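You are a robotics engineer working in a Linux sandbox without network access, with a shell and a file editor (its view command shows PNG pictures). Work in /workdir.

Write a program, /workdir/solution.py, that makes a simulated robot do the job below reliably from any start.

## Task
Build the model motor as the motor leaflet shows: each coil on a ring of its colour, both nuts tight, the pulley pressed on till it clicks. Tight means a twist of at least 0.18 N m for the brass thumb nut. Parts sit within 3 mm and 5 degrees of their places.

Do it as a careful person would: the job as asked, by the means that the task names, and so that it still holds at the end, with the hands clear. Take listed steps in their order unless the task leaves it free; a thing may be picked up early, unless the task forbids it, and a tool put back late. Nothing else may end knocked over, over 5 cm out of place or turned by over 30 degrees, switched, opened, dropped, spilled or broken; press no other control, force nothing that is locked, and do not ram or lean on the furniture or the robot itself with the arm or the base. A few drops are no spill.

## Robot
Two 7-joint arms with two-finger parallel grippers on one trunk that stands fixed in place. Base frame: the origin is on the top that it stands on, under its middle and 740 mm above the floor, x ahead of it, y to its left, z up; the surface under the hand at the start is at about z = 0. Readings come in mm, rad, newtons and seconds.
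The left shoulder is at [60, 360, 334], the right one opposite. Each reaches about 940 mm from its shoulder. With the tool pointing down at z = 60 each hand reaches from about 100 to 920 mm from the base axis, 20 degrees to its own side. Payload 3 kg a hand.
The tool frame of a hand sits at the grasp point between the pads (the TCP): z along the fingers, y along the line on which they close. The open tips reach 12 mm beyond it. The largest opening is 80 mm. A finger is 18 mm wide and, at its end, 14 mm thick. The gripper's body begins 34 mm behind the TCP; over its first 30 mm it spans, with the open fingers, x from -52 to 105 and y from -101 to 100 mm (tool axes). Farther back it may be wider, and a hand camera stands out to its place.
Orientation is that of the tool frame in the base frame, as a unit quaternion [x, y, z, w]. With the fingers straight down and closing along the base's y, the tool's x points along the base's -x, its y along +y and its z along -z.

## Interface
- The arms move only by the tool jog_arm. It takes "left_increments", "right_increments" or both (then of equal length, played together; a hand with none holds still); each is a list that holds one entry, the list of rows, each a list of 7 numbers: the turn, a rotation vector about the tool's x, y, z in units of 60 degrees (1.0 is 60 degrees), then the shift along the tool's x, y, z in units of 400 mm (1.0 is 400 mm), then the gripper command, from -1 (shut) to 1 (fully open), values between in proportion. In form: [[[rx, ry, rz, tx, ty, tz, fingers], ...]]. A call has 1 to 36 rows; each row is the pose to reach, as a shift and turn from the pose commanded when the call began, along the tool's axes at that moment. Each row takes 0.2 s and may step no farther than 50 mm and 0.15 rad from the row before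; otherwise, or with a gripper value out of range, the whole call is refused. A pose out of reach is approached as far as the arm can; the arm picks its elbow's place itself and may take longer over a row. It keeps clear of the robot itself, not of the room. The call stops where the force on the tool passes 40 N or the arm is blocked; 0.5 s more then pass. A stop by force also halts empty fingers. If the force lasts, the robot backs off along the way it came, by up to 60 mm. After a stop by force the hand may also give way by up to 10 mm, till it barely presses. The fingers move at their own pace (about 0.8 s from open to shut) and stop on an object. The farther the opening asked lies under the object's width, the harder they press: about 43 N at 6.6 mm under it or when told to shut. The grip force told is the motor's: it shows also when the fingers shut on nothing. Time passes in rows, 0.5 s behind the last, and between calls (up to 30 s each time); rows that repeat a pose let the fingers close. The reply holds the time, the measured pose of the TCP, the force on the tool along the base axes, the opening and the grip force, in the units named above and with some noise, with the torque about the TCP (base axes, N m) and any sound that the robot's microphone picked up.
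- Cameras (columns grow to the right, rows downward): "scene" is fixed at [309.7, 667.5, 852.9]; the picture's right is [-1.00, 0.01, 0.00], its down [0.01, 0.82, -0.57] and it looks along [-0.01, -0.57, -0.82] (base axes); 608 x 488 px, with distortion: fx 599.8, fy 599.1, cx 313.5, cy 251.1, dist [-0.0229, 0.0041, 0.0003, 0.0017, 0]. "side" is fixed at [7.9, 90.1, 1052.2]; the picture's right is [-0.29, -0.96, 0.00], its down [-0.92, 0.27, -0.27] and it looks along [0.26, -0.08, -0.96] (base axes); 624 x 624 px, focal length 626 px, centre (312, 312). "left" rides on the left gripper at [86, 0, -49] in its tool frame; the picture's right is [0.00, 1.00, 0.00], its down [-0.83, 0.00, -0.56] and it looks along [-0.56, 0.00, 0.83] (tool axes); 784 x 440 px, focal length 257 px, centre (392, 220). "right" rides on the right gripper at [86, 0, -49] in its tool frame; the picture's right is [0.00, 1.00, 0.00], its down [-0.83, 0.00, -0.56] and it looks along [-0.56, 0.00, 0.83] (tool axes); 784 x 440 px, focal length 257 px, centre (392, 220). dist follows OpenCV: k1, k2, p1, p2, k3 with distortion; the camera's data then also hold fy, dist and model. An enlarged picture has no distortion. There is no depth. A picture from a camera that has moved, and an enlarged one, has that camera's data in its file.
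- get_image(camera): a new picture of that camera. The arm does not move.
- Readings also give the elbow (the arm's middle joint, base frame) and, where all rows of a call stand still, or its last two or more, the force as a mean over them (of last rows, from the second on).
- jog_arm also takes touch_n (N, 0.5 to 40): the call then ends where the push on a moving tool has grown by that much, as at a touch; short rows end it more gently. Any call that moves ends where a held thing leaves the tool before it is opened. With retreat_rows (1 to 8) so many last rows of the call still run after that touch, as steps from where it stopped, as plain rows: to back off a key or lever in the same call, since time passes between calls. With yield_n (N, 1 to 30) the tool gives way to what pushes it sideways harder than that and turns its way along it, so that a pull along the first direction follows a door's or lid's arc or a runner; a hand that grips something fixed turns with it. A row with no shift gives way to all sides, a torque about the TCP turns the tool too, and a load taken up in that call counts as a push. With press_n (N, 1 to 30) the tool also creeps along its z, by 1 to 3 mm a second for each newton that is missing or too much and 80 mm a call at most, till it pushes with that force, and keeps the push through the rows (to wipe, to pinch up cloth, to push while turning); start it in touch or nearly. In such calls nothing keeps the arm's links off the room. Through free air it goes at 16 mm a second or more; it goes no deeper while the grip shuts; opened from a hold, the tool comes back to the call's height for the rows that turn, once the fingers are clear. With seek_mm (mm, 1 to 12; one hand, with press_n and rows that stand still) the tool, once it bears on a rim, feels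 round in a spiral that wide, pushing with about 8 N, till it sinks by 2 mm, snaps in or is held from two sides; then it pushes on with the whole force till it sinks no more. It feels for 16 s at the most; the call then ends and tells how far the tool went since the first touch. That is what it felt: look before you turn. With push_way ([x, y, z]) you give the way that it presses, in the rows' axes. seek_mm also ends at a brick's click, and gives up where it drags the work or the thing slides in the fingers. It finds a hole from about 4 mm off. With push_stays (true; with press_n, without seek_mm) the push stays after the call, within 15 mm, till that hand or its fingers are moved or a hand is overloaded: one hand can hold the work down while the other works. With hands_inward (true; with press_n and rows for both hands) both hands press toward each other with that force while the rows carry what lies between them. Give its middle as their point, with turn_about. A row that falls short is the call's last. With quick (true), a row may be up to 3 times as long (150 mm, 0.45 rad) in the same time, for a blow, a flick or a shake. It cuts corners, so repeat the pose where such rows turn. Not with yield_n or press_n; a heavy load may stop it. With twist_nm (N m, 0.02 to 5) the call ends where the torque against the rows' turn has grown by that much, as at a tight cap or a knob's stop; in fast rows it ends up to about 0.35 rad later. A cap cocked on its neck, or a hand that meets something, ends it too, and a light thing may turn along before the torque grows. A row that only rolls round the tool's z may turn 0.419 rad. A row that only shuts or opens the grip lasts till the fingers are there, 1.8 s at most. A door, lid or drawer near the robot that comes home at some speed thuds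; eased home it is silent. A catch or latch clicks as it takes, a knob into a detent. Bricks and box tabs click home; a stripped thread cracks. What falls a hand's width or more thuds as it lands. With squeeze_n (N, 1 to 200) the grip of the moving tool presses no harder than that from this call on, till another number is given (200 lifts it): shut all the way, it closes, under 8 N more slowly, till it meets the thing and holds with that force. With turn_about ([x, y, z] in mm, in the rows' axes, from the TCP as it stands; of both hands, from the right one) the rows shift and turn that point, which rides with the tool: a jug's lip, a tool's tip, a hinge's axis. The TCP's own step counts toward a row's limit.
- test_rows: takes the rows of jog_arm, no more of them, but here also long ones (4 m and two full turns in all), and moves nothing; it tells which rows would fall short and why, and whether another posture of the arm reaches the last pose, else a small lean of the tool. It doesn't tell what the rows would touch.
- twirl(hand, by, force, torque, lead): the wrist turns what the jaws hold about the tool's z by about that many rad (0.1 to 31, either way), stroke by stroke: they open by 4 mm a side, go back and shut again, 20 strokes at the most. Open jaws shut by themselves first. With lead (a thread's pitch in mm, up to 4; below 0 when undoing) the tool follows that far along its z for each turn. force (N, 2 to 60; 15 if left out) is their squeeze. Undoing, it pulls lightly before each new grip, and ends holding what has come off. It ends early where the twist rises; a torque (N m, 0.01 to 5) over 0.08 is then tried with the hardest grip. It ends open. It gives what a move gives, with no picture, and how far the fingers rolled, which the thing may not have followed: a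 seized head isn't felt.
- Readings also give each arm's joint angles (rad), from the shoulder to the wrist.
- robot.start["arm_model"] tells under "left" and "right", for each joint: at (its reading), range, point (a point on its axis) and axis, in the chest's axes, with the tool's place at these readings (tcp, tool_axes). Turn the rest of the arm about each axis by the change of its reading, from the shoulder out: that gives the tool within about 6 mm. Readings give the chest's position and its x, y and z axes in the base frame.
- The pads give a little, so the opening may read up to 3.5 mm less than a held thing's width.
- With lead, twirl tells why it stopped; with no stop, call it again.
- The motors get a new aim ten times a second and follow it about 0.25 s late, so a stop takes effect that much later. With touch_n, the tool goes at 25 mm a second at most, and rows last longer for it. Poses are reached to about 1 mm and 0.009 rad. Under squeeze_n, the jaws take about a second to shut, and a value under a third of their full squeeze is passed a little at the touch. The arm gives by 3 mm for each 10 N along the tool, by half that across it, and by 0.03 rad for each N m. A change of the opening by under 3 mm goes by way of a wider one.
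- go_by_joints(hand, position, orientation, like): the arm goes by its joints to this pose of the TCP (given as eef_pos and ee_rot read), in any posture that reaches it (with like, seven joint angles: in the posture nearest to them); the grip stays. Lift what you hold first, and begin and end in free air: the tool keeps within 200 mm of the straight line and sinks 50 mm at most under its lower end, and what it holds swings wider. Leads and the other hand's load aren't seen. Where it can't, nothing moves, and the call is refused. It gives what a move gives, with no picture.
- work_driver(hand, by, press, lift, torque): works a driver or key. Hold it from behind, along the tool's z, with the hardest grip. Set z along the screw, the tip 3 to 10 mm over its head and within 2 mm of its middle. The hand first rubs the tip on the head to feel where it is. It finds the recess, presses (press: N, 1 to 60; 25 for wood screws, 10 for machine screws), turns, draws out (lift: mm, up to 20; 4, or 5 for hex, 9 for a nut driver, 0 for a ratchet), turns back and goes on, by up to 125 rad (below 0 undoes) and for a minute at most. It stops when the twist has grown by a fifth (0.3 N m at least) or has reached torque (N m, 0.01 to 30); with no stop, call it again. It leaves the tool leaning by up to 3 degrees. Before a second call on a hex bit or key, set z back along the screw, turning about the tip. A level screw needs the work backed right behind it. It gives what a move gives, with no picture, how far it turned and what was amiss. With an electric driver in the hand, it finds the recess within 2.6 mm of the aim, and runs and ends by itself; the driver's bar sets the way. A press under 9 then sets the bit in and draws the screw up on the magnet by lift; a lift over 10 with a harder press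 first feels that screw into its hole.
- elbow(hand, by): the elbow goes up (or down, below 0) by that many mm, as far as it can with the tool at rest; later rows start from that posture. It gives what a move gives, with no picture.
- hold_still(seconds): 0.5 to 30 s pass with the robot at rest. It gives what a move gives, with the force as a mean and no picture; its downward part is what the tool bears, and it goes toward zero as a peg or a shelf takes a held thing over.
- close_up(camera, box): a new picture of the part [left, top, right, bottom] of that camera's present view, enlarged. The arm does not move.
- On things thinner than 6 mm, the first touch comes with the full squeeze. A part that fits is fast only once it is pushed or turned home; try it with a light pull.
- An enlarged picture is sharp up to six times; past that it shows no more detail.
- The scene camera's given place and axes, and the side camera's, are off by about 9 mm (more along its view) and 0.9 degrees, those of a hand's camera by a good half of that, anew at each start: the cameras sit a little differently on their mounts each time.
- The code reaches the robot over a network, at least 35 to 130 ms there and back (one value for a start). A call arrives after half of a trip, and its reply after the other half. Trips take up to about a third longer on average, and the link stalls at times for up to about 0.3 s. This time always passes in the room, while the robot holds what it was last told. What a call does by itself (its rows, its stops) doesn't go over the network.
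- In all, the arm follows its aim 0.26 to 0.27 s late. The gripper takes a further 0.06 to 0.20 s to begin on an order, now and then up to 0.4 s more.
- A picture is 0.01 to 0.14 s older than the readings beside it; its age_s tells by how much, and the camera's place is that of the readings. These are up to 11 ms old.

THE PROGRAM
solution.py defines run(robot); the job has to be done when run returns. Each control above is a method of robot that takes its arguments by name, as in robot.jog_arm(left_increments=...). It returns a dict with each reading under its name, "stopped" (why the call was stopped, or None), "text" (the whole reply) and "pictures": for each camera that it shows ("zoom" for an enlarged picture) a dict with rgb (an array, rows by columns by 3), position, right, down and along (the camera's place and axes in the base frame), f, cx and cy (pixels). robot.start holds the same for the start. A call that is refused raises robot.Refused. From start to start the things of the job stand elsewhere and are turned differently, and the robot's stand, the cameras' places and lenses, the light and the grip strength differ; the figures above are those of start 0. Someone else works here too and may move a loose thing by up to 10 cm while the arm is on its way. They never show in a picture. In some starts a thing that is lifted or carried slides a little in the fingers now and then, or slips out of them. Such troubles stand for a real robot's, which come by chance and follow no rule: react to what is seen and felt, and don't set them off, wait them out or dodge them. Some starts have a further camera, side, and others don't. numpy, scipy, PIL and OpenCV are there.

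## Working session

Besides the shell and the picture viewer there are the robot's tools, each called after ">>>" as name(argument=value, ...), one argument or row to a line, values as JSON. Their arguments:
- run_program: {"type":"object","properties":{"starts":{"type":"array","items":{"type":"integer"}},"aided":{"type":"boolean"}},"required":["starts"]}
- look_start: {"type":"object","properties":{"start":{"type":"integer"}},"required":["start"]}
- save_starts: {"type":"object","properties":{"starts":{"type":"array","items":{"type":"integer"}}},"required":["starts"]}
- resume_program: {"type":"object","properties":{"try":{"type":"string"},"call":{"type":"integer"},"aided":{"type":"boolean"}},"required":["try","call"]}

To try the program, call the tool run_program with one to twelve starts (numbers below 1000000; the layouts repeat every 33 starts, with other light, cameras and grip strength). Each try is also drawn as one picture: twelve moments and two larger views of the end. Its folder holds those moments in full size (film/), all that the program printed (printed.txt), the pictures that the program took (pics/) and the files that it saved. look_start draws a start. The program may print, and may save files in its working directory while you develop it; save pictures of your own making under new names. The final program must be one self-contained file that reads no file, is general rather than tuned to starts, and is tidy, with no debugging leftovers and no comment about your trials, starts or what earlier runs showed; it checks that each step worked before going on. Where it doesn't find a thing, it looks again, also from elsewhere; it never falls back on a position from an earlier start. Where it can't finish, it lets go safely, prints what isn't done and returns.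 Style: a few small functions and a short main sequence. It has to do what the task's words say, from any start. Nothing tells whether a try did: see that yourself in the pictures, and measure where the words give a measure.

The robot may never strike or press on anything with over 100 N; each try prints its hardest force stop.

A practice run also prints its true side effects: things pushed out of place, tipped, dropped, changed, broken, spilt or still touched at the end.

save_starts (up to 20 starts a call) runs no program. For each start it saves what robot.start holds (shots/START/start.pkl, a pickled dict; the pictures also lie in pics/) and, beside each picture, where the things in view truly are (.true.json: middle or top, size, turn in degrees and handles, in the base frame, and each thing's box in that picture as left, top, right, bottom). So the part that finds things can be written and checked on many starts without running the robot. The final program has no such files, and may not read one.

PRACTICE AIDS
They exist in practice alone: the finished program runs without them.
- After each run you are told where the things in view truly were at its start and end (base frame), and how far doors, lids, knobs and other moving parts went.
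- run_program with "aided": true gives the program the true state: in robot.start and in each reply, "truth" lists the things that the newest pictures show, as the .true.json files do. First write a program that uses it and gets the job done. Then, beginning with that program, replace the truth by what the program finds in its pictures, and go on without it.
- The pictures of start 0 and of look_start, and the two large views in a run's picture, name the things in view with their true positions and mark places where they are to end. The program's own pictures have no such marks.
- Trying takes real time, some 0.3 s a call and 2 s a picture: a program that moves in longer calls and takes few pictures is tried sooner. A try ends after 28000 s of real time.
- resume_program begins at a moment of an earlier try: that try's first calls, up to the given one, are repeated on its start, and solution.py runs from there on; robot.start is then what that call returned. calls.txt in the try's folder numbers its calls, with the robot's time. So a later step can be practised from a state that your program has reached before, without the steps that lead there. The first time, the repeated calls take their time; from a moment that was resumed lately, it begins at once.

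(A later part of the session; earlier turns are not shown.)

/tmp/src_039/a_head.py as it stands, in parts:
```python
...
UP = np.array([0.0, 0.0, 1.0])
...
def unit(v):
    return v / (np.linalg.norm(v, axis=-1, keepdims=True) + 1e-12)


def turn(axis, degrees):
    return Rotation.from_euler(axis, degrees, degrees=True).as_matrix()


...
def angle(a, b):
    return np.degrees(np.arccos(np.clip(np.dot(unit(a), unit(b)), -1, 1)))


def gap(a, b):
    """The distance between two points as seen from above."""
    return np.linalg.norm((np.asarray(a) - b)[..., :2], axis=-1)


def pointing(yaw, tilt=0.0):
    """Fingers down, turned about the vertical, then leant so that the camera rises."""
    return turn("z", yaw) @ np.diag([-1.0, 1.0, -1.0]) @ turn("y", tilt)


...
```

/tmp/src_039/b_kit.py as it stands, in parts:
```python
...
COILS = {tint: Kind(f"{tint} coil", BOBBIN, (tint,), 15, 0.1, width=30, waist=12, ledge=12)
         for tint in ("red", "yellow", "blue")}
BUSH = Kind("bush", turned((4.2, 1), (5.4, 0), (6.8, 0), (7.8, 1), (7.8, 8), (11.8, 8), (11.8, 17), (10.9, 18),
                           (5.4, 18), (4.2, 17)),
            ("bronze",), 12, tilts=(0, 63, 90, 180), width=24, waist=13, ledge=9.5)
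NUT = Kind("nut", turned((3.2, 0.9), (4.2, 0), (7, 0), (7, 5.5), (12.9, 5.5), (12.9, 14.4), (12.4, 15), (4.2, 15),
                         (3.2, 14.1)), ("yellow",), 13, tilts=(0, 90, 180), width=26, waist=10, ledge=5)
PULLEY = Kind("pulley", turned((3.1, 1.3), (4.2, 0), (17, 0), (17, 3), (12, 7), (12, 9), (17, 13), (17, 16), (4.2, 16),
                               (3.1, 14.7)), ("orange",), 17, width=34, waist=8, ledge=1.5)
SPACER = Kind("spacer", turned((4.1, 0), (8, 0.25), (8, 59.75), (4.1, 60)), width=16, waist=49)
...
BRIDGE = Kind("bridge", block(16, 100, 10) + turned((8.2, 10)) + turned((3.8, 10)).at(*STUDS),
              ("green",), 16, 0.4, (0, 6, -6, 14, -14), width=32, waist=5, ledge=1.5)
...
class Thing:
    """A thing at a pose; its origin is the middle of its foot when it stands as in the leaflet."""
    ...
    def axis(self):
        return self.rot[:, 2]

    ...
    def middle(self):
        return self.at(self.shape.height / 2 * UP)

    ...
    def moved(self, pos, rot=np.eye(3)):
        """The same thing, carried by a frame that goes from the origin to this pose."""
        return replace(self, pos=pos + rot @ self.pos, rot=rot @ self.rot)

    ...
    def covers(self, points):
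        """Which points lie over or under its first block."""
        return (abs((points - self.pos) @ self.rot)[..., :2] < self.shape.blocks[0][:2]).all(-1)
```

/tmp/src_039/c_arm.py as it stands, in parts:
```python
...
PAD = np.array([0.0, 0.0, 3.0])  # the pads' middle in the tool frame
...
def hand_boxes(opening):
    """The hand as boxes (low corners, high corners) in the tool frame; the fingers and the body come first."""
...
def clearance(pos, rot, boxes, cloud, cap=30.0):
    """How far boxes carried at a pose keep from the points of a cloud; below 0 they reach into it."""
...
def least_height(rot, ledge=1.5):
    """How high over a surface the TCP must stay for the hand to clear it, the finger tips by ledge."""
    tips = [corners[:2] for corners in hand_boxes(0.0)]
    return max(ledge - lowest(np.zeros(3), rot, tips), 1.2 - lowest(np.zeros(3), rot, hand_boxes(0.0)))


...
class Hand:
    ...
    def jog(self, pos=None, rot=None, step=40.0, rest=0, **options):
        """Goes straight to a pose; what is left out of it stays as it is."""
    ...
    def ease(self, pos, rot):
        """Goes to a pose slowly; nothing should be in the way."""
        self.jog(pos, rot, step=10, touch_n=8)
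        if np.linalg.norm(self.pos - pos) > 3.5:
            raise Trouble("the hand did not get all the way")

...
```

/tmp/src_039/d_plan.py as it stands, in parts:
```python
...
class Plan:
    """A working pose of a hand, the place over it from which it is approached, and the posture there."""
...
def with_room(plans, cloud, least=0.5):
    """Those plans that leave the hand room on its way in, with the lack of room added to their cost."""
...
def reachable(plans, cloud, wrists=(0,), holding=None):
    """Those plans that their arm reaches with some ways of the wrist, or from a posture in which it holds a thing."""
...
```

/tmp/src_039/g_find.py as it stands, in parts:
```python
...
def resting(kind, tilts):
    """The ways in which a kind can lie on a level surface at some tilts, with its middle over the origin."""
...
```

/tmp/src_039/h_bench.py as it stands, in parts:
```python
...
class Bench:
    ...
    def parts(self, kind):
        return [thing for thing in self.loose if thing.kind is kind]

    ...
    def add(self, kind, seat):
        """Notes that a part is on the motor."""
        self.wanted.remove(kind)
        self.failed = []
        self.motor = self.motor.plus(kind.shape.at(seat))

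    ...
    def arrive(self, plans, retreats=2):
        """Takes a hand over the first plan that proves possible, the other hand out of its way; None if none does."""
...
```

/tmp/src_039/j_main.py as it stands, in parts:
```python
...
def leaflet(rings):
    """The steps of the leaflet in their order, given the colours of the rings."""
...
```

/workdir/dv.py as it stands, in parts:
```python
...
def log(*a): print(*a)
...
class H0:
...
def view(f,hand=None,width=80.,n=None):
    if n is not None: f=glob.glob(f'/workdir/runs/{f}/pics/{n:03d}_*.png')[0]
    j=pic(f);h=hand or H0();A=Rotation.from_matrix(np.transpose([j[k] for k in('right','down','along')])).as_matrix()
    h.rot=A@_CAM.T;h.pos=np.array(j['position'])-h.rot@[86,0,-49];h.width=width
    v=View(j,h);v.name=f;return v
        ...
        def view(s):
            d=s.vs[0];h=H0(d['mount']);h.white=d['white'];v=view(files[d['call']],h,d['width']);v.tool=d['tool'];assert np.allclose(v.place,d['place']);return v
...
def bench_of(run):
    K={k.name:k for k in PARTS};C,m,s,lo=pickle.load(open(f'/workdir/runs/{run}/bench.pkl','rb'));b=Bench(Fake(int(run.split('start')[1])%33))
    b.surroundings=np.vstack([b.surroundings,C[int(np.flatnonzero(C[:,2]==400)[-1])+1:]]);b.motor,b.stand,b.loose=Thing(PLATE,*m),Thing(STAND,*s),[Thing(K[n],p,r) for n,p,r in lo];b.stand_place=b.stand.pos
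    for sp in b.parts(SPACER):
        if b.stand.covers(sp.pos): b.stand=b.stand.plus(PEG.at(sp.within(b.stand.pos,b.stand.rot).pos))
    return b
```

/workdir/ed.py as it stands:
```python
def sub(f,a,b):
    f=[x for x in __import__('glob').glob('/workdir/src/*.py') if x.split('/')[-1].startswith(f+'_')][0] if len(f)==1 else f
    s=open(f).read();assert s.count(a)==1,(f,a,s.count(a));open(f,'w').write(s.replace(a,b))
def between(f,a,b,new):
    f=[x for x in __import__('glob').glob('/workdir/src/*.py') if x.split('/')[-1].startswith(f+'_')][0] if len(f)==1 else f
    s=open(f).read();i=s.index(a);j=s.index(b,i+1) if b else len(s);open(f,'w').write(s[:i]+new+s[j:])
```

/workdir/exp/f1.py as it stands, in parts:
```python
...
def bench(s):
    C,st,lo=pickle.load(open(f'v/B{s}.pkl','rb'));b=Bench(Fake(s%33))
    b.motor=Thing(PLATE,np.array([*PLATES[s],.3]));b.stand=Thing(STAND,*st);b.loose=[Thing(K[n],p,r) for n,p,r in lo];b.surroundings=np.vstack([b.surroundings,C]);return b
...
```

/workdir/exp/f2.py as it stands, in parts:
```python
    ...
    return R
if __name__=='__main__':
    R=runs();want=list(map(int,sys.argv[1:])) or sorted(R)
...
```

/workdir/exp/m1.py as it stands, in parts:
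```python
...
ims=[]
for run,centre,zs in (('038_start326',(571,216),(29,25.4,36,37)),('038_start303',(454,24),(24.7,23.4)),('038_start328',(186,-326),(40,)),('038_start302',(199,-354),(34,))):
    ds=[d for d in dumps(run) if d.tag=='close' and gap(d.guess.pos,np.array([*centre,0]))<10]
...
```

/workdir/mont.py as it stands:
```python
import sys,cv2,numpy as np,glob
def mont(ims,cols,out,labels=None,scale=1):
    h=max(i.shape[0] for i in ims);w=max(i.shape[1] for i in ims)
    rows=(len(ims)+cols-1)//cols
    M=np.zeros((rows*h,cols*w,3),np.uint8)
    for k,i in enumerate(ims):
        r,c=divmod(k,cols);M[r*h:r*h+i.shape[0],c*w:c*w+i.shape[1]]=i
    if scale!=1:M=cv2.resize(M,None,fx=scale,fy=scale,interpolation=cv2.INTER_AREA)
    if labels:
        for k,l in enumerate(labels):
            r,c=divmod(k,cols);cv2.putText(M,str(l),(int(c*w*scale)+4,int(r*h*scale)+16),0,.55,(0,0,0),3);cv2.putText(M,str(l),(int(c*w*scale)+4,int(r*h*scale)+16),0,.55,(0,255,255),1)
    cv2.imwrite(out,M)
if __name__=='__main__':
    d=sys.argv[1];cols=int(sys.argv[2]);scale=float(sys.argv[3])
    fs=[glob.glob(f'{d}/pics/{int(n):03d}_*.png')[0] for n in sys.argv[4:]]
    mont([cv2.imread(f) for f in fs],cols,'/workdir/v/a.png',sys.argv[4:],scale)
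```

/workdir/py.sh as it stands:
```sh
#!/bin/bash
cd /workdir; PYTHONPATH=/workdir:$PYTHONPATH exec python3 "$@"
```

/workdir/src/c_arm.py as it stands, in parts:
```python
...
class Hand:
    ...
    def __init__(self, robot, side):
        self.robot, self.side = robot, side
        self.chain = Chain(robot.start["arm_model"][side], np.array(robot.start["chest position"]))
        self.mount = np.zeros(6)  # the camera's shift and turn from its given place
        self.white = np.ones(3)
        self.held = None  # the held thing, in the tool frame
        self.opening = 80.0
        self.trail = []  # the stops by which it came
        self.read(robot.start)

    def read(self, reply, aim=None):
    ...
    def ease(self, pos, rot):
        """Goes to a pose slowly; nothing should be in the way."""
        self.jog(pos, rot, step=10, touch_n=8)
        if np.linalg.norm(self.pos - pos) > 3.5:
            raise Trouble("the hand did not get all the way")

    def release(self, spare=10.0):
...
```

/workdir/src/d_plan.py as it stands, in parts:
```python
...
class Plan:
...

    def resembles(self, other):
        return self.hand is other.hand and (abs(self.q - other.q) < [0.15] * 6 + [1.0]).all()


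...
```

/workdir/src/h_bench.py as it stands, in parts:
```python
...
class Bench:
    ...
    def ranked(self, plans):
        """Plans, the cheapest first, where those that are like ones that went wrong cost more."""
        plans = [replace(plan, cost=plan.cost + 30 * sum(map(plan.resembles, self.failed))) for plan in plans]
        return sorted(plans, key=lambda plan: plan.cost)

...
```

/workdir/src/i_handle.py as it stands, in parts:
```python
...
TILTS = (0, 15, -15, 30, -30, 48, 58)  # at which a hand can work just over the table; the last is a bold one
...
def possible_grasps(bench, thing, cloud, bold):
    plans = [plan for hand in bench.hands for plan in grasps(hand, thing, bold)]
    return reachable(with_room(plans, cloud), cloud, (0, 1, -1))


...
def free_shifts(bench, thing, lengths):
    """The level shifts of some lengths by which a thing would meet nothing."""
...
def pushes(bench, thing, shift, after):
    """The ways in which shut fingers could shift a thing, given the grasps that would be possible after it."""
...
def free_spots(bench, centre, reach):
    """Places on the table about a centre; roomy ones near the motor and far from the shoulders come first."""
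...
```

>>> run_program(
  starts=[500,529,550,575,614,650],
)

```text
start 500: the program ran to its end; ended at 1120 s after 816 calls; force stops 0; side effects: none; picture: runs/040_start500/film.png
truly, at the start (base frame, mm): red coil middle [330.0, 235.0, 12.0], turned -82.0 degrees; yellow coil middle [91.0, 165.0, 12.0], turned -67.0 degrees; blue coil middle [67.0, 80.0, 12.0], turned -117.0 degrees; red coil middle [144.0, 150.0, 12.0], turned 102.0 degrees; yellow coil middle [134.0, -8.0, 12.0], turned 67.0 degrees; blue coil middle [206.0, 216.0, 12.0], turned -129.0 degrees; spacer tube middle [233.0, -301.0, 50.0], turned -99.0 degrees; spacer tube middle [369.0, -184.0, 50.0], turned -99.0 degrees; bronze bush middle [199.0, -354.0, 12.0], turned 173.0 degrees; magnet rotor middle [408.0, -332.0, 52.0], turned -141.0 degrees; bearing bridge middle [558.0, 321.0, 5.0], turned 39.0 degrees; bronze bush middle [157.0, -139.0, 9.0], turned -90.0 degrees; brass thumb nut middle [194.0, -92.0, 8.0], turned -8.0 degrees; brass thumb nut middle [230.0, 382.0, 8.0], turned 169.0 degrees; belt pulley middle [435.0, 133.0, 8.0], turned 149.0 degrees; motor leaflet middle [580.0, -17.0, 133.0], turned -91.0 degrees
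truly, at the end (base frame, mm): red coil middle [292.0, 67.0, 32.0], turned 17.0 degrees; yellow coil middle [270.0, 30.0, 32.0], turned 24.0 degrees; blue coil middle [291.0, -10.0, 32.0], turned 150.0 degrees; red coil middle [335.0, -9.0, 32.0], turned 87.0 degrees; yellow coil middle [358.0, 29.0, 32.0], turned 81.0 degrees; blue coil middle [336.0, 67.0, 32.0], turned -129.0 degrees; spacer tube middle [313.0, -57.0, 50.0], turned -128.0 degrees; spacer tube middle [313.0, 115.0, 50.0], turned -128.0 degrees; bronze bush middle [313.0, 29.0, 91.0], turned 122.0 degrees; magnet rotor middle [313.0, 29.0, 66.0], turned -138.0 degrees; bearing bridge middle [313.0, 29.0, 85.0], turned 90.0 degrees; bronze bush middle [314.0, 29.0, 21.0], turned -44.0 degrees; brass thumb nut middle [314.0, 115.0, 97.0], turned -83.0 degrees; brass thumb nut middle [313.0, -57.0, 97.0], turned -139.0 degrees; belt pulley middle [313.0, 29.0, 114.0], turned 149.0 degrees; blue knurled nut middle [175.0, -754.0, 91.0], turned -90.0 degrees
putting on the bush, attempt 1: no hand gets at it
The motor is built.

start 529: the program ran to its end; ended at 1370 s after 1167 calls; force stops 0; side effects: none; picture: runs/040_start529/film.png
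truly, at the start (base frame, mm): red coil middle [97.0, 182.0, 12.0], turned 55.0 degrees; yellow coil middle [288.0, 272.0, 12.0], turned 32.0 degrees; blue coil middle [149.0, 32.0, 12.0], turned -26.0 degrees; red coil middle [179.0, 242.0, 12.0], turned -52.0 degrees; yellow coil middle [287.0, 189.0, 12.0], turned 68.0 degrees; blue coil middle [253.0, 367.0, 12.0], turned -75.0 degrees; spacer tube middle [269.0, -302.0, 50.0], turned -105.0 degrees; spacer tube middle [417.0, -200.0, 50.0], turned -105.0 degrees; bronze bush middle [145.0, -193.0, 9.0], turned -179.0 degrees; magnet rotor middle [372.0, -288.0, 56.0], turned -105.0 degrees; bearing bridge middle [457.0, 197.0, 5.0], turned -95.0 degrees; bronze bush middle [299.0, -101.0, 9.0], turned -88.0 degrees; brass thumb nut middle [376.0, 168.0, 8.0], turned 170.0 degrees; brass thumb nut middle [533.0, 323.0, 8.0], turned -128.0 degrees; belt pulley middle [199.0, 156.0, 8.0], turned 7.0 degrees; motor leaflet middle [607.0, 43.0, 133.0], turned -88.0 degrees
truly, at the end (base frame, mm): red coil middle [294.0, 68.0, 32.0], turned 72.0 degrees; yellow coil middle [359.0, 30.0, 32.0], turned 32.0 degrees; blue coil middle [337.0, 68.0, 32.0], turned -101.0 degrees; red coil middle [337.0, -9.0, 32.0], turned -12.0 degrees; yellow coil middle [271.0, 30.0, 32.0], turned 31.0 degrees; blue coil middle [293.0, -8.0, 32.0], turned -90.0 degrees; spacer tube middle [314.0, -56.0, 50.0], turned -129.0 degrees; spacer tube middle [315.0, 116.0, 50.0], turned -144.0 degrees; bronze bush middle [315.0, 30.0, 21.0], turned -110.0 degrees; magnet rotor middle [315.0, 30.0, 66.0], turned -120.0 degrees; bearing bridge middle [315.0, 31.0, 85.0], turned -90.0 degrees; bronze bush middle [315.0, 30.0, 91.0],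 turned 60.0 degrees; brass thumb nut middle [315.0, 116.0, 97.0], turned 115.0 degrees; brass thumb nut middle [315.0, -56.0, 97.0], turned -135.0 degrees; belt pulley middle [315.0, 30.0, 114.0], turned 22.0 degrees; blue knurled nut middle [175.0, -754.0, 91.0], turned -90.0 degrees
truly, parts that move: robot right wheel turns from 0 (shut) to 360 (open) degrees: -0 at the start, -0 to -0 on the way, -0 at the end
putting on the bush, attempt 1: it is no longer where it was
putting on the bridge, attempt 1: it is no longer where it was
putting on the bush, attempt 1: the hand did not get all the way
putting on the bush, attempt 2: the hand did not get all the way
putting on the bush, attempt 3: the hand did not get all the way
The motor is built.

start 550: the program ran to its end; ended at 1584 s after 1243 calls; force stops 0; side effects: none; picture: runs/040_start550/film.png
truly, at the start (base frame, mm): red coil middle [140.0, -65.0, 12.0], turned -44.0 degrees; yellow coil middle [135.0, -517.0, 12.0], turned -63.0 degrees; blue coil middle [305.0, -198.0, 12.0], turned -33.0 degrees; red coil middle [351.0, -53.0, 12.0], turned 127.0 degrees; yellow coil middle [279.0, -122.0, 12.0], turned -137.0 degrees; blue coil middle [18.0, -228.0, 12.0], turned 145.0 degrees; spacer tube middle [224.0, -761.0, 50.0], turned -93.0 degrees; spacer tube middle [349.0, -632.0, 50.0], turned -93.0 degrees; bronze bush middle [369.0, -432.0, 9.0], turned 58.0 degrees; magnet rotor middle [40.0, -625.0, 52.0], turned 102.0 degrees; bearing bridge middle [389.0, -232.0, 5.0], turned -90.0 degrees; bronze bush middle [417.0, -486.0, 12.0], turned -115.0 degrees; brass thumb nut middle [71.0, -194.0, 8.0], turned 89.0 degrees; brass thumb nut middle [383.0, -470.0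, 8.0], turned 75.0 degrees; belt pulley middle [231.0, -258.0, 8.0], turned -84.0 degrees; motor leaflet middle [550.0, -457.0, 133.0], turned -94.0 degrees
truly, at the end (base frame, mm): red coil middle [288.0, -458.0, 32.0], turned 77.0 degrees; yellow coil middle [221.0, -419.0, 32.0], turned 23.0 degrees; blue coil middle [287.0, -382.0, 32.0], turned -1.0 degrees; red coil middle [243.0, -382.0, 32.0], turned -143.0 degrees; yellow coil middle [310.0, -419.0, 32.0], turned -32.0 degrees; blue coil middle [243.0, -457.0, 32.0], turned -75.0 degrees; spacer tube middle [265.0, -334.0, 50.0], turned -8.0 degrees; spacer tube middle [265.0, -505.0, 50.0], turned -93.0 degrees; bronze bush middle [265.0, -420.0, 21.0], turned 58.0 degrees; magnet rotor middle [265.0, -419.0, 66.0], turned -152.0 degrees; bearing bridge middle [265.0, -419.0, 85.0], turned 90.0 degrees; bronze bush middle [265.0, -419.0, 91.0], turned -50.0 degrees; brass thumb nut middle [265.0, -334.0, 97.0], turned 18.0 degrees; brass thumb nut middle [265.0, -506.0, 97.0], turned 14.0 degrees; belt pulley middle [265.0, -419.0, 114.0], turned -114.0 degrees; rotor stand middle [293.0, -703.0, 17.0], turned -93.0 degrees
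putting on the red coil, attempt 1: it slipped out of the fingers
putting on the blue coil, attempt 1: it slipped out of the fingers
tightening the nut, attempt 1: no hand gets at it
The motor is built.

start 575: the program ran to its end; ended at 858 s after 686 calls; force stops 0; side effects: none; picture: runs/040_start575/film.png
truly, at the start (base frame, mm): red coil middle [189.0, 69.0, 12.0], turned -94.0 degrees; yellow coil middle [161.0, -36.0, 12.0], turned 60.0 degrees; blue coil middle [56.0, -98.0, 12.0], turned 138.0 degrees; red coil middle [360.0, -10.0, 12.0], turned -158.0 degrees; yellow coil middle [142.0, -230.0, 12.0], turned -100.0 degrees; blue coil middle [59.0, 152.0, 12.0], turned 17.0 degrees; spacer tube middle [287.0, -473.0, 50.0], turned -85.0 degrees; spacer tube middle [392.0, -326.0, 50.0], turned -85.0 degrees; bronze bush middle [438.0, -213.0, 9.0], turned 110.0 degrees; magnet rotor middle [411.0, -504.0, 52.0], turned -150.0 degrees; bearing bridge middle [469.0, 172.0, 5.0], turned 105.0 degrees; bronze bush middle [184.0, -303.0, 9.0], turned -155.0 degrees; brass thumb nut middle [445.0, -102.0, 8.0], turned 133.0 degrees; brass thumb nut middle [182.0, 146.0, 8.0], turned 70.0 degrees; belt pulley middle [244.0, -24.0, 8.0], turned -67.0 degrees; motor leaflet middle [602.0, -173.0, 133.0], turned -93.0 degrees
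truly, at the end (base frame, mm): red coil middle [334.0, -206.0, 32.0], turned -34.0 degrees; yellow coil middle [357.0, -168.0, 32.0], turned 150.0 degrees; blue coil middle [335.0, -130.0, 32.0], turned 168.0 degrees; red coil middle [291.0, -131.0, 32.0], turned -129.0 degrees; yellow coil middle [269.0, -168.0, 32.0], turned -118.0 degrees; blue coil middle [291.0, -207.0, 32.0], turned 47.0 degrees; spacer tube middle [312.0, -254.0, 50.0], turned -100.0 degrees; spacer tube middle [313.0, -83.0, 50.0], turned -9.0 degrees; bronze bush middle [313.0, -169.0, 21.0], turned 77.0 degrees; magnet rotor middle [313.0, -169.0, 66.0], turned -76.0 degrees; bearing bridge middle [313.0, -169.0, 85.0], turned 90.0 degrees; bronze bush middle [313.0, -169.0, 91.0], turned 152.0 degrees; brass thumb nut middle [312.0, -254.0, 97.0], turned 63.0 degrees; brass thumb nut middle [313.0, -82.0, 97.0], turned 1.0 degrees; belt pulley middle [313.0, -169.0, 114.0], turned -36.0 degrees; blue knurled nut middle [175.0, -954.0, 91.0], turned -90.0 degrees
The motor is built.

start 614: the program ran to its end; ended at 1049 s after 913 calls; force stops 0; side effects: none; picture: runs/040_start614/film.png
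truly, at the start (base frame, mm): red coil middle [429.0, -7.0, 12.0], turned -94.0 degrees; yellow coil middle [438.0, 48.0, 12.0], turned 10.0 degrees; blue coil middle [162.0, 48.0, 12.0], turned 20.0 degrees; red coil middle [399.0, 235.0, 12.0], turned 5.0 degrees; yellow coil middle [221.0, 249.0, 12.0], turned 37.0 degrees; blue coil middle [203.0, 409.0, 12.0], turned 62.0 degrees; spacer tube middle [296.0, -271.0, 50.0], turned -88.0 degrees; spacer tube middle [409.0, -131.0, 50.0], turned -88.0 degrees; bronze bush middle [240.0, -125.0, 12.0], turned -83.0 degrees; magnet rotor middle [437.0, -346.0, 44.0], turned 21.0 degrees; bearing bridge middle [504.0, 407.0, 5.0], turned -113.0 degrees; bronze bush middle [295.0, -326.0, 9.0], turned 175.0 degrees; brass thumb nut middle [327.0, 187.0, 8.0], turned 23.0 degrees; brass thumb nut middle [241.0, 194.0, 8.0], turned 98.0 degrees; belt pulley middle [440.0, 117.0, 8.0], turned 163.0 degrees; rotor stand middle [359.0, -206.0, 17.0], turned -88.0 degrees
truly, at the end (base frame, mm): red coil middle [337.0, -9.0, 32.0], turned 176.0 degrees; yellow coil middle [359.0, 30.0, 32.0], turned -92.0 degrees; blue coil middle [337.0, 68.0, 32.0], turned -40.0 degrees; red coil middle [293.0, 68.0, 32.0], turned -74.0 degrees; yellow coil middle [271.0, 30.0, 32.0], turned -41.0 degrees; blue coil middle [293.0, -8.0, 32.0], turned -69.0 degrees; spacer tube middle [315.0, 116.0, 50.0], turned 8.0 degrees; spacer tube middle [478.0, -121.0, 7.0], turned -4.0 degrees; bronze bush middle [240.0, -125.0, 12.0], turned -83.0 degrees; magnet rotor middle [315.0, 30.0, 66.0], turned -19.0 degrees; bearing bridge middle [504.0, 407.0, 5.0], turned -113.0 degrees; bronze bush middle [315.0, 30.0, 21.0], turned -108.0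 degrees; brass thumb nut middle [327.0, 187.0, 8.0], turned 23.0 degrees; brass thumb nut middle [241.0, 194.0, 8.0], turned 98.0 degrees; belt pulley middle [440.0, 117.0, 8.0], turned 163.0 degrees; blue knurled nut middle [175.0, -754.0, 91.0], turned -90.0 degrees
putting on the spacer, attempt 1: it slipped out of the fingers
putting on the spacer, attempt 1: no hand gets at it
putting on the spacer, attempt 2: no hand gets at it
putting on the spacer, attempt 3: no hand gets at it
putting on the spacer, attempt 4: no hand gets at it
putting on the spacer, attempt 5: no hand gets at it
putting on the spacer, attempt 6: no hand gets at it
putting on the spacer, attempt 7: no hand gets at it
putting on the spacer, attempt 8: no hand gets at it
Stopped: putting on the spacer did not work. Not on the motor: bridge, pulley, nut, bush, nut, spacer.

start 650: the program ran to its end; ended at 1690 s after 1491 calls; force stops 0; side effects: none; picture: runs/040_start650/film.png
truly, at the start (base frame, mm): red coil middle [252.0, 183.0, 12.0], turned 142.0 degrees; yellow coil middle [204.0, 282.0, 12.0], turned 60.0 degrees; blue coil middle [329.0, 142.0, 12.0], turned -102.0 degrees; red coil middle [52.0, 197.0, 12.0], turned -141.0 degrees; yellow coil middle [332.0, 76.0, 12.0], turned -5.0 degrees; blue coil middle [74.0, 66.0, 12.0], turned 164.0 degrees; spacer tube middle [298.0, -422.0, 50.0], turned -84.0 degrees; spacer tube middle [400.0, -273.0, 50.0], turned -84.0 degrees; bronze bush middle [203.0, -380.0, 9.0], turned -154.0 degrees; magnet rotor middle [443.0, -446.0, 52.0], turned 62.0 degrees; bearing bridge middle [482.0, 290.0, 5.0], turned -176.0 degrees; bronze bush middle [418.0, -136.0, 9.0], turned -18.0 degrees; brass thumb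 nut middle [321.0, 257.0, 8.0], turned -7.0 degrees; brass thumb nut middle [283.0, 82.0, 8.0], turned 64.0 degrees; belt pulley middle [442.0, 21.0, 8.0], turned 120.0 degrees; dynamo trainer load dial middle [853.0, 170.0, 103.0], turned to 0.0 degrees (shut 0.0, open 100.0)
truly, at the end (base frame, mm): red coil middle [293.0, -32.0, 32.0], turned 68.0 degrees; yellow coil middle [271.0, -70.0, 32.0], turned 164.0 degrees; blue coil middle [337.0, -32.0, 32.0], turned -162.0 degrees; red coil middle [337.0, -108.0, 32.0], turned -47.0 degrees; yellow coil middle [358.0, -70.0, 32.0], turned -65.0 degrees; blue coil middle [293.0, -108.0, 32.0], turned -90.0 degrees; spacer tube middle [315.0, 17.0, 50.0], turned -8.0 degrees; spacer tube middle [315.0, -156.0, 50.0], turned -142.0 degrees; bronze bush middle [315.0, -70.0, 91.0], turned 70.0 degrees; magnet rotor middle [315.0, -70.0, 66.0], turned 121.0 degrees; bearing bridge middle [315.0, -70.0, 85.0], turned 90.0 degrees; bronze bush middle [315.0, -70.0, 21.0], turned 103.0 degrees; brass thumb nut middle [315.0, 16.0, 97.0], turned -83.0 degrees; brass thumb nut middle [315.0, -156.0, 97.0], turned 7.0 degrees; belt pulley middle [315.0, -70.0, 114.0], turned 61.0 degrees; blue knurled nut middle [175.0, -854.0, 91.0], turned -90.0 degrees
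truly, parts that move: dynamo trainer load dial turns from 0 (shut) to 100 (open) degrees: 0 at the start, 0 to 0 on the way, 0 at the end; press lever turns from 0 (shut) to 90 (open) degrees: -0 at the start, -0 to -0 on the way, -0 at the end
putting on the red coil, attempt 1: it slipped out of the fingers
putting on the red coil, attempt 2: it slipped out of the fingers
putting on the red coil, attempt 3: it slipped out of the fingers
putting on the red coil, attempt 4: it slipped out of the fingers
putting on the spacer, attempt 1: it slipped out of the fingers
putting on the bridge, attempt 1: it is no longer where it was
The motor is built.
```

```bash
cd /workdir; cp solution.py /tmp/final_040.py; ls runs/040_start614; tail -30 runs/040_start614/calls.txt | cut -c1-150
```

```text
calls.txt
film
film.png
pics
printed.txt
solution.py
882 999.8 s test_rows
883 1002.6 s go_by_joints
884 1004.6 s go_by_joints
885 1004.6 s test_rows
886 1004.7 s get_image
887 1004.7 s close_up
888 1004.8 s test_rows
889 1006.1 s go_by_joints
890 1006.1 s test_rows
891 1006.2 s get_image
892 1006.2 s close_up
893 1006.3 s test_rows
894 1007.7 s go_by_joints
895 1007.7 s test_rows
896 1007.8 s get_image
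897 1007.8 s close_up
898 1007.9 s test_rows
899 1009.4 s go_by_joints
900 1009.5 s test_rows
901 1009.5 s get_image
902 1009.6 s close_up
903 1009.7 s test_rows
904 1010.9 s go_by_joints
905 1011.0 s test_rows
906 1011.0 s get_image
907 1011.1 s close_up
908 1043.1 s go_by_joints
909 1044.9 s go_by_joints
910 1046.5 s go_by_joints
911 1049.0 s go_by_joints
```

View /workdir/runs/040_start614/film.png

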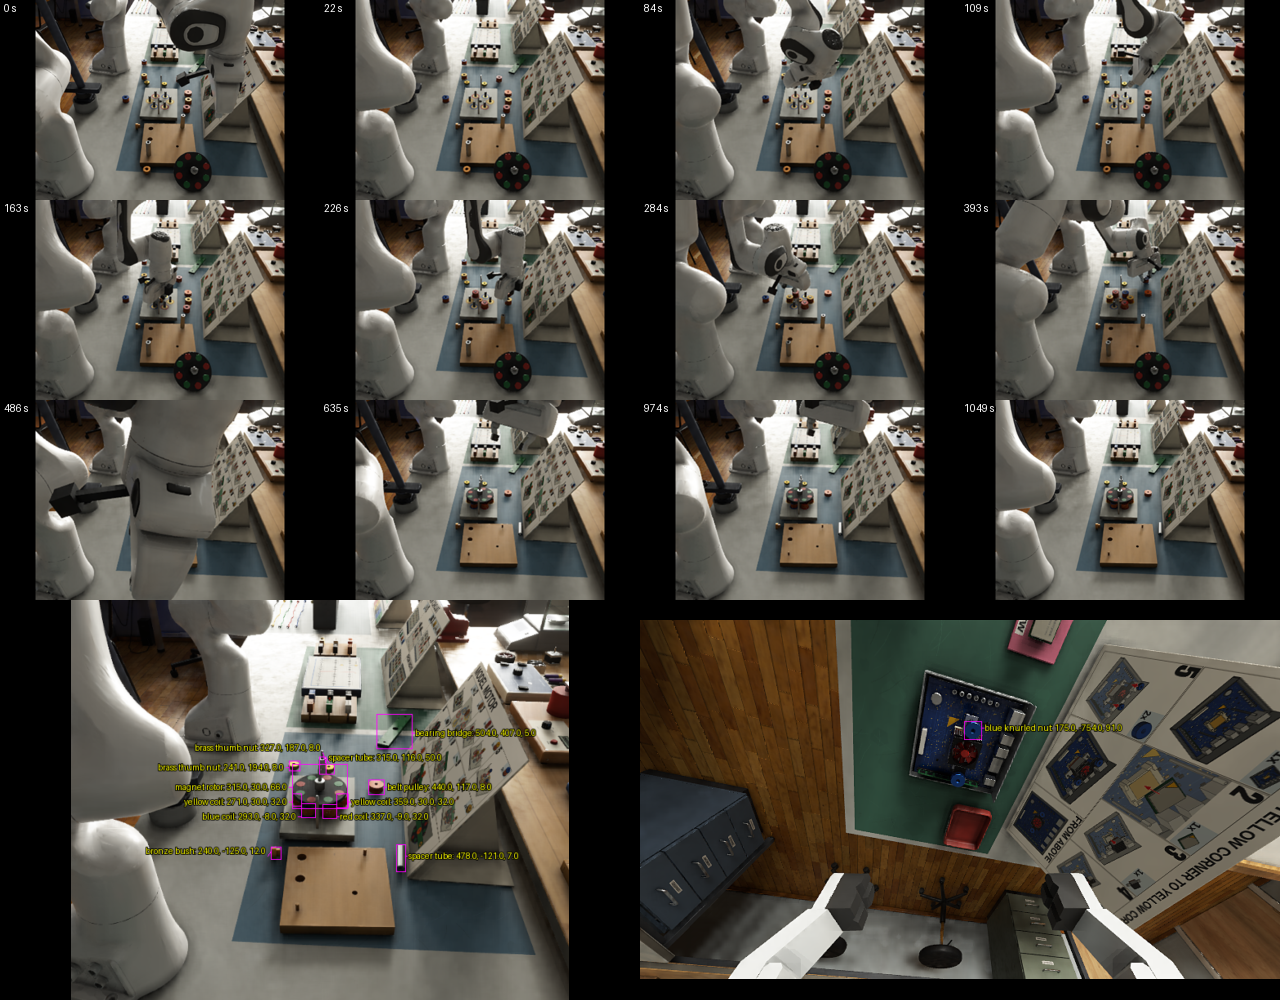

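```bash
cd /workdir && nproc && cp -r src /tmp/src_040 && cat > /tmp/x.py <<'EOF'
from ed import *
between('i','def pushes(bench, thing, shift, after):','def close_look','''def pushes(bench, thing, shift, cost):
    """The ways in which shut fingers could shift a thing, at a cost on top of their own."""
    cloud, skin, way, plans = bench.cloud(thing), thing.skin, unit(shift), []
    start = thing.middle * [1, 1, 0] + (((skin - thing.middle) @ way).min() - 22) * way + skin[:, 2].min() * UP
    for hand, yaw, tilt in product(bench.hands, range(0, 360, 45), (0, 30, -30, 48, 58)):
        rot = pointing(np.degrees(np.arctan2(way[1], way[0])) + yaw, tilt)
        pos, stroke = start - rot @ PAD * [1, 1, 0] + least_height(rot, 2.5) * UP, shift + 10 * way
        own = 0.1 * (np.linalg.norm(shift) + abs(tilt)) + 5 * (yaw % 90 > 0)
        plan = Plan(hand, pos, rot, pos + 60 * UP, cost + own, opening=0.0, stroke=stroke)
        if all(clearance(pos + t * stroke, rot, hand_boxes(0.0), cloud) > 2 for t in (1, 0.75, 0.5, 0.25)):
            plans.append(plan)
    return reachable(with_room(plans, bench.cloud()), bench.cloud())


def prospect(bench, thing, cloud, bold=False):
    """The cost of gripping a thing amid a cloud, which is lower the more ways there are; infinite if there is none."""
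    plans = possible_grasps(bench, thing, cloud, bold)
    return plans[0].cost + 30 / len(plans) if plans else np.inf


def remedies(bench, thing):
    """Groups of (what to push, shift, cost) to free a part: itself, the stand, then itself toward open ground."""
    cloud, stand = bench.cloud(thing), bench.stand
    yield [(thing, shift, prospect(bench, thing.moved(shift), cloud))
           for shift in free_shifts(bench, thing, (25, 50, 80, 120, 170)[:None if thing.kind is BRIDGE else 3])]
    yield [(stand, shift, prospect(bench, thing, np.vstack([bench.cloud(thing, stand), stand.skin + shift]), True))
           for shift in (free_shifts(bench, stand, [30]) if stand else ())
           if gap(stand.pos + shift, bench.stand_place) < 38 and shift @ (stand.pos - thing.pos) > 0]
    spots = np.array(free_spots(bench, thing.pos, 360))
    yield [(thing, shift, min(prospect(bench, thing.moved(shift), cloud), 100 + gap(spots, thing.pos + shift).min()))
           for shift in free_shifts(bench, thing, (40, 80, 130, 180, 230))
           if gap(spots, thing.pos + shift).min() < max(gap(spots, thing.pos).min(), 60)]


def nudge(bench, thing):
    """Makes one push so that a hand can get at a part."""
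    for group in remedies(bench, thing):
        if plan := bench.arrive([plan for remedy in group if remedy[2] < np.inf for plan in pushes(bench, *remedy)]):
            log("   nudge", plan.hand.side, plan.pos, plan.rot[:, 2].round(2).tolist(), plan.stroke)
            plan.hand.ease(plan.pos, plan.rot)
            plan.hand.jog(plan.pos + plan.stroke, step=10, touch_n=10)
            plan.hand.jog(plan.hand.aim[0] - 5 * unit(plan.stroke) + 60 * UP, step=20)
            return


''')
EOF
./py.sh /tmp/x.py; cat > exp/n1.py <<'EOF'
from dv import *
from multiprocessing import Pool
def staged(run,n):
    b=bench_of(run);steps=leaflet(['red','yellow','blue']*2)
    for s in steps[:n]:
        b.loose.remove(b.parts(s.kind)[-1 if s.kind is BUSH else 0]);b.add(s.kind,s.seat)
    return b,steps[n]
def report(b,t,tag):
    out=[tag,t.kind.name,t.middle.round().tolist()];t0=time.time()
    if possible_grasps(b,t,b.cloud(t),False) or possible_grasps(b,t,b.cloud(t),True): return out+['graspable']
    for k,g in enumerate(remedies(b,t)):
        ps=sorted([p for r in g if r[2]<np.inf for p in pushes(b,*r)],key=lambda p:p.cost)
        if ps: return out+['group',k,len(ps),[(p.hand.side[0],p.stroke.round().tolist()[:2],round(p.cost),round(float(np.degrees(np.arcsin(p.rot[2,0]))))) for p in ps[:2]],round(time.time()-t0)]
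    return out+['NONE',round(time.time()-t0)]
def case(k):
    if k==0:
        b,s=staged('036_start284',9);b.loose=[t for t in b.loose if t.kind is not SPACER]
        t=Thing(SPACER,np.array([478.,-91,8]),turn('z',-2)@turn('x',90));b.loose.append(t);return report(b,t,'614')
    if k==1:
        b,s=staged('038_start302',11);return report(b,min(b.parts(BUSH),key=lambda t:abs(t.axis[2])),'L5')
    run={2:'038_start303',3:'038_start328',4:'037_start265',5:'037_start267'}[k]
    b,s=staged(run,10);return report(b,b.parts(BRIDGE)[0],run)
if __name__=='__main__':
    for r in Pool(4).imap(case,range(6)): print(*r,flush=True)
EOF
OMP_NUM_THREADS=1 OPENBLAS_NUM_THREADS=1 timeout 400 ./py.sh exp/n1.py
```

```text
2
614 spacer [477.0, -121.0, 8.0] NONE 3
L5 bush [156.0, -139.0, 9.0] graspable
038_start303 bridge [440.0, 203.0, 5.0] group 0 16 [('l', [-9.0, 180.0], 37, 0), ('r', [-9.0, 180.0], 37, 0)] 4
038_start328 bridge [442.0, 71.0, 5.0] group 0 4 [('r', [-24.0, 128.0], 43, 0), ('l', [-24.0, 128.0], 43, 0)] 2
037_start265 bridge [457.0, 197.0, 5.0] group 0 16 [('l', [12.0, 129.0], 35, 0), ('r', [12.0, 129.0], 35, 0)] 3
037_start267 bridge [450.0, 169.0, 5.0] group 0 2 [('r', [-21.0, 179.0], 55, 0), ('l', [-21.0, 179.0], 55, 0)] 1
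```

```bash
cd /workdir && cat > /tmp/y.py <<'EOF'
from dv import *
fs=sorted(glob.glob('/workdir/runs/040_start529/pics/*zoom*.png'),key=lambda f:int(os.path.basename(f).split('_')[0]))
ims=[];names=[]
for f in fs:
    v=view(f);pos,rot=v.tool
    if gap(pos,np.array([299,-101,0]))<45 and pos[2]<90:
        print(os.path.basename(f),pos,'tilt',round(np.degrees(np.arcsin(rot[2,0]))),'camera toward',rot[:2,0]);ims.append(v.rgb[:,:,::-1].copy());names.append(os.path.basename(f))
mont(ims,3,'/workdir/v/a.png',names,.5)
EOF
./py.sh /tmp/y.py
```

```text
677_zoom.png [ 299.27 -102.7    65.7 ] tilt 30 camera toward [-0.    0.87]
686_zoom.png [ 296.86 -102.55   57.89] tilt -30 camera toward [-0.43 -0.75]
764_zoom.png [ 297.45 -102.91   57.95] tilt -30 camera toward [-0.43 -0.75]
835_zoom.png [ 297.82 -102.32   58.61] tilt -30 camera toward [-0.43 -0.75]
917_zoom.png [ 298.44 -102.74   66.3 ] tilt 30 camera toward [0.   0.87]
923_zoom.png [ 298.41 -102.5    57.48] tilt 30 camera toward [-0.23  0.84]
```

```bash
cd /workdir && cat > /tmp/y.py <<'EOF'
import sys;sys.path.insert(0,'/workdir/exp')
from n1 import *
b,s=staged('036_start284',9);b.loose=[t for t in b.loose if t.kind is not SPACER]
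t=Thing(SPACER,np.array([478.,-91,8]),turn('z',-2)@turn('x',90));b.loose.append(t)
print('stand',b.stand.pos,b.stand.rot[:2,0],'motor',b.motor.pos,[(x.kind.name,x.middle.round().tolist()) for x in b.loose])
C=b.surroundings;n=C[(abs(C[:,0]-500)<40)&(abs(C[:,1]+130)<90)]
for y in np.unique(n[:,1]): r=n[n[:,1]==y];print(y,r[:,0].min(),r[r[:,0]==r[:,0].min(),2].max().round(),end=' | ')
print()
for sh in free_shifts(b,t,(40,80,130,180,230)): print(sh,prospect(b,t.moved(sh),b.cloud(t)),len(pushes(b,t,sh,0)))
EOF
./py.sh /tmp/y.py
```

```text
stand [ 360.1  -208.04   -0.03] [1.   0.04] motor [315.68  30.57   0.1 ] [('pulley', [440.0, 117.0, 8.0]), ('nut', [328.0, 187.0, 8.0]), ('nut', [241.0, 194.0, 8.0]), ('bridge', [504.0, 408.0, 5.0]), ('bush', [296.0, -326.0, 9.0]), ('spacer', [477.0, -121.0, 8.0])]
-172.0 492.0 19.0 | -164.0 492.0 19.0 | -156.0 492.0 19.0 | -148.0 492.0 19.0 | -140.0 492.0 19.0 | -132.0 492.0 19.0 | -124.0 492.0 19.0 | -116.0 492.0 19.0 | -108.0 492.0 19.0 | -100.0 492.0 19.0 | -92.0 492.0 19.0 | -84.0 500.0 26.0 | -76.0 500.0 26.0 | -68.0 500.0 26.0 | -60.0 500.0 26.0 | -52.0 500.0 26.0 | -44.0 500.0 26.0 | 
[ 1.4  39.98  0.  ] inf 0
[ 2.79 79.95  0.  ] inf 0
[  4.54 129.92   0.  ] inf 0
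[  6.28 179.89   0.  ] inf 0
[  8.03 229.86   0.  ] inf 0
[ -1.4  -39.98   0.  ] inf 0
[ -2.79 -79.95   0.  ] inf 0
[  -4.54 -129.92    0.  ] inf 0
[  -6.28 -179.89    0.  ] 11.583443913468905 0
[  -8.03 -229.86    0.  ] 5.727701053521544 0
```

```bash
cd /workdir && cat > /tmp/x.py <<'EOF'
from ed import *
sub('i','''    for hand, yaw, tilt in product(bench.hands, range(0, 360, 45), (0, 30, -30, 48, 58)):
        rot = pointing(np.degrees(np.arctan2(way[1], way[0])) + yaw, tilt)
        pos, stroke = start - rot @ PAD * [1, 1, 0] + least_height(rot, 2.5) * UP, shift + 10 * way
        own = 0.1 * (np.linalg.norm(shift) + abs(tilt)) + 5 * (yaw % 90 > 0)
        plan = Plan(hand, pos, rot, pos + 60 * UP, cost + own, opening=0.0, stroke=stroke)
        if all(clearance(pos + t * stroke, rot, hand_boxes(0.0), cloud) > 2 for t in (1, 0.75, 0.5, 0.25)):
            plans.append(plan)
''','''    cloud, stroke = cloud[gap(cloud, start + shift / 2) < 220 + np.linalg.norm(shift) / 2], shift + 10 * way
    for yaw, tilt, aside in product(range(0, 360, 45), TILTS, (0, 4, -4)):
        rot = pointing(np.degrees(np.arctan2(way[1], way[0])) + yaw, tilt)
        pos = start + aside * np.cross(UP, way) - rot @ PAD * [1, 1, 0] + least_height(rot, 2.5) * UP
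        total = cost + 0.1 * (np.linalg.norm(shift) + abs(tilt)) + 5 * (yaw % 90 > 0) + 2 * abs(aside)
        if all(clearance(pos + t * stroke, rot, hand_boxes(0.0), cloud) > 1 for t in (1, 0.75, 0.5, 0.25)):
            plans += [Plan(hand, pos, rot, pos + 60 * UP, total, opening=0.0, stroke=stroke) for hand in bench.hands]
''')
sub('c','''        self.trail = []  # the stops by which it came
''','''        self.trail = []  # the stops by which it came
        self.bumps = []  # the poses that it was stopped short of
''')
sub('c','''        if np.linalg.norm(self.pos - pos) > 3.5:
''','''        if np.linalg.norm(self.pos - pos) > 3.5:
            self.bumps.append((pos, rot))
''')
sub('d','''    def resembles(self, other):
''','''    def passes(self, pos, rot):
        return gap(self.pos, pos) < 25 and np.linalg.norm(self.rot - rot) < 0.3

    def resembles(self, other):
''')
sub('h','''        plans = [replace(plan, cost=plan.cost + 30 * sum(map(plan.resembles, self.failed))) for plan in plans]
''','''        bumps = [bump for hand in self.hands for bump in hand.bumps]
        plans = [replace(plan, cost=plan.cost + 30 * sum(map(plan.resembles, self.failed))
                         + 120 * sum(plan.passes(*bump) for bump in bumps)) for plan in plans]
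''')
sub('exp/n1.py',"min(b.parts(BUSH),key=lambda t:abs(t.axis[2])),'L5')","b.loose[-1],'L5')")
sub('exp/n1.py',"b,s=staged('038_start302',11);","b=bench_of('038_start302');ly=min(b.parts(BUSH),key=lambda t:abs(t.axis[2]));b,s=staged('038_start302',11);b.loose=[t for t in b.loose if t.kind is not BUSH]+[ly];")
sub('exp/n1.py',"Pool(4)","Pool(2)")
EOF
./py.sh /tmp/x.py; OMP_NUM_THREADS=1 OPENBLAS_NUM_THREADS=1 timeout 400 ./py.sh exp/n1.py
```

```text
614 spacer [477.0, -121.0, 8.0] group 2 36 [('l', [-8.0, -240.0], 43, -15), ('r', [-8.0, -240.0], 43, -15)] 2
L5 bush [199.0, -354.0, 12.0] group 1 110 [('l', [40.0, -6.0], 32, 15), ('l', [40.0, -6.0], 32, -15)] 4
038_start303 bridge [440.0, 203.0, 5.0] group 0 114 [('r', [-9.0, 180.0], 36, 15), ('l', [-9.0, 180.0], 36, 15)] 2
038_start328 bridge [442.0, 71.0, 5.0] group 0 28 [('r', [-24.0, 128.0], 43, 0), ('l', [-24.0, 128.0], 43, 0)] 1
037_start265 bridge [457.0, 197.0, 5.0] group 0 168 [('l', [12.0, 129.0], 35, 15), ('r', [12.0, 129.0], 35, 15)] 3
037_start267 bridge [450.0, 169.0, 5.0] group 0 8 [('r', [-21.0, 179.0], 55, 0), ('l', [-21.0, 179.0], 55, 0)] 1
```

```bash
cd /workdir && cat > exp/n2.py <<'EOF'
import sys;sys.path.insert(0,'/workdir/exp')
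from n1 import *
RUNS=['036_start284','038_start303','039_start342','039_start334','038_start328','039_start338']
def case(k):
    rng=np.random.default_rng(k);kind,n=[(SPACER,9),(COILS['blue'],6),(BUSH,11),(NUT,13),(SPACER,8),(PULLEY,14)][k%6];run=RUNS[k//6%6]
    b,s=staged(run,n);b.loose.remove(b.parts(kind)[0]);C=b.cloud();T=KDTree(C[C[:,2]<30][:,:2])
    while True:
        pose=rng.choice(resting(kind,[rng.choice(kind.tilts)]));t=pose.moved(b.motor.pos*[1,1,0]+[rng.uniform(-170,200),rng.uniform(-330,200),0])
        d=T.query(t.skin[:,:2])[0].min()
        if 3<d<12 and not b.motor.covers(t.middle) and not b.stand.covers(t.middle): break
    b.loose.append(t);return report(b,t,run+f' tilt {angle(t.axis,UP):.0f}')
if __name__=='__main__':
    res=list(Pool(2).imap(case,range(72)))
    print(Counter((r[1],r[3],r[4] if r[3]=='group' else '') for r in res))
    for r in res:
        if r[3]=='NONE' or r[3]=='group' and r[4]==2: print(*r)
EOF
OMP_NUM_THREADS=1 OPENBLAS_NUM_THREADS=1 timeout 420 ./py.sh exp/n2.py
```

```text
Counter({('spacer', 'graspable', ''): 19, ('nut', 'graspable', ''): 12, ('pulley', 'graspable', ''): 12, ('blue coil', 'graspable', ''): 10, ('bush', 'graspable', ''): 9, ('spacer', 'group', 0): 3, ('bush', 'NONE', ''): 3, ('blue coil', 'NONE', ''): 2, ('spacer', 'group', 2): 1, ('spacer', 'NONE', ''): 1})
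039_start342 tilt 63 bush [156.0, -319.0, 11.0] NONE 4
038_start328 tilt 0 blue coil [437.0, -235.0, 12.0] NONE 4
038_start328 tilt 0 bush [502.0, -24.0, 9.0] NONE 11
039_start334 tilt 90 spacer [490.0, 52.0, 8.0] group 2 12 [('l', [-36.0, 135.0], 158, 30), ('r', [-36.0, 135.0], 159, 30)] 2
039_start334 tilt 63 bush [151.0, 321.0, 11.0] NONE 5
038_start328 tilt 90 blue coil [447.0, -231.0, 15.0] NONE 2
038_start328 tilt 90 spacer [488.0, -119.0, 8.0] NONE 1
```

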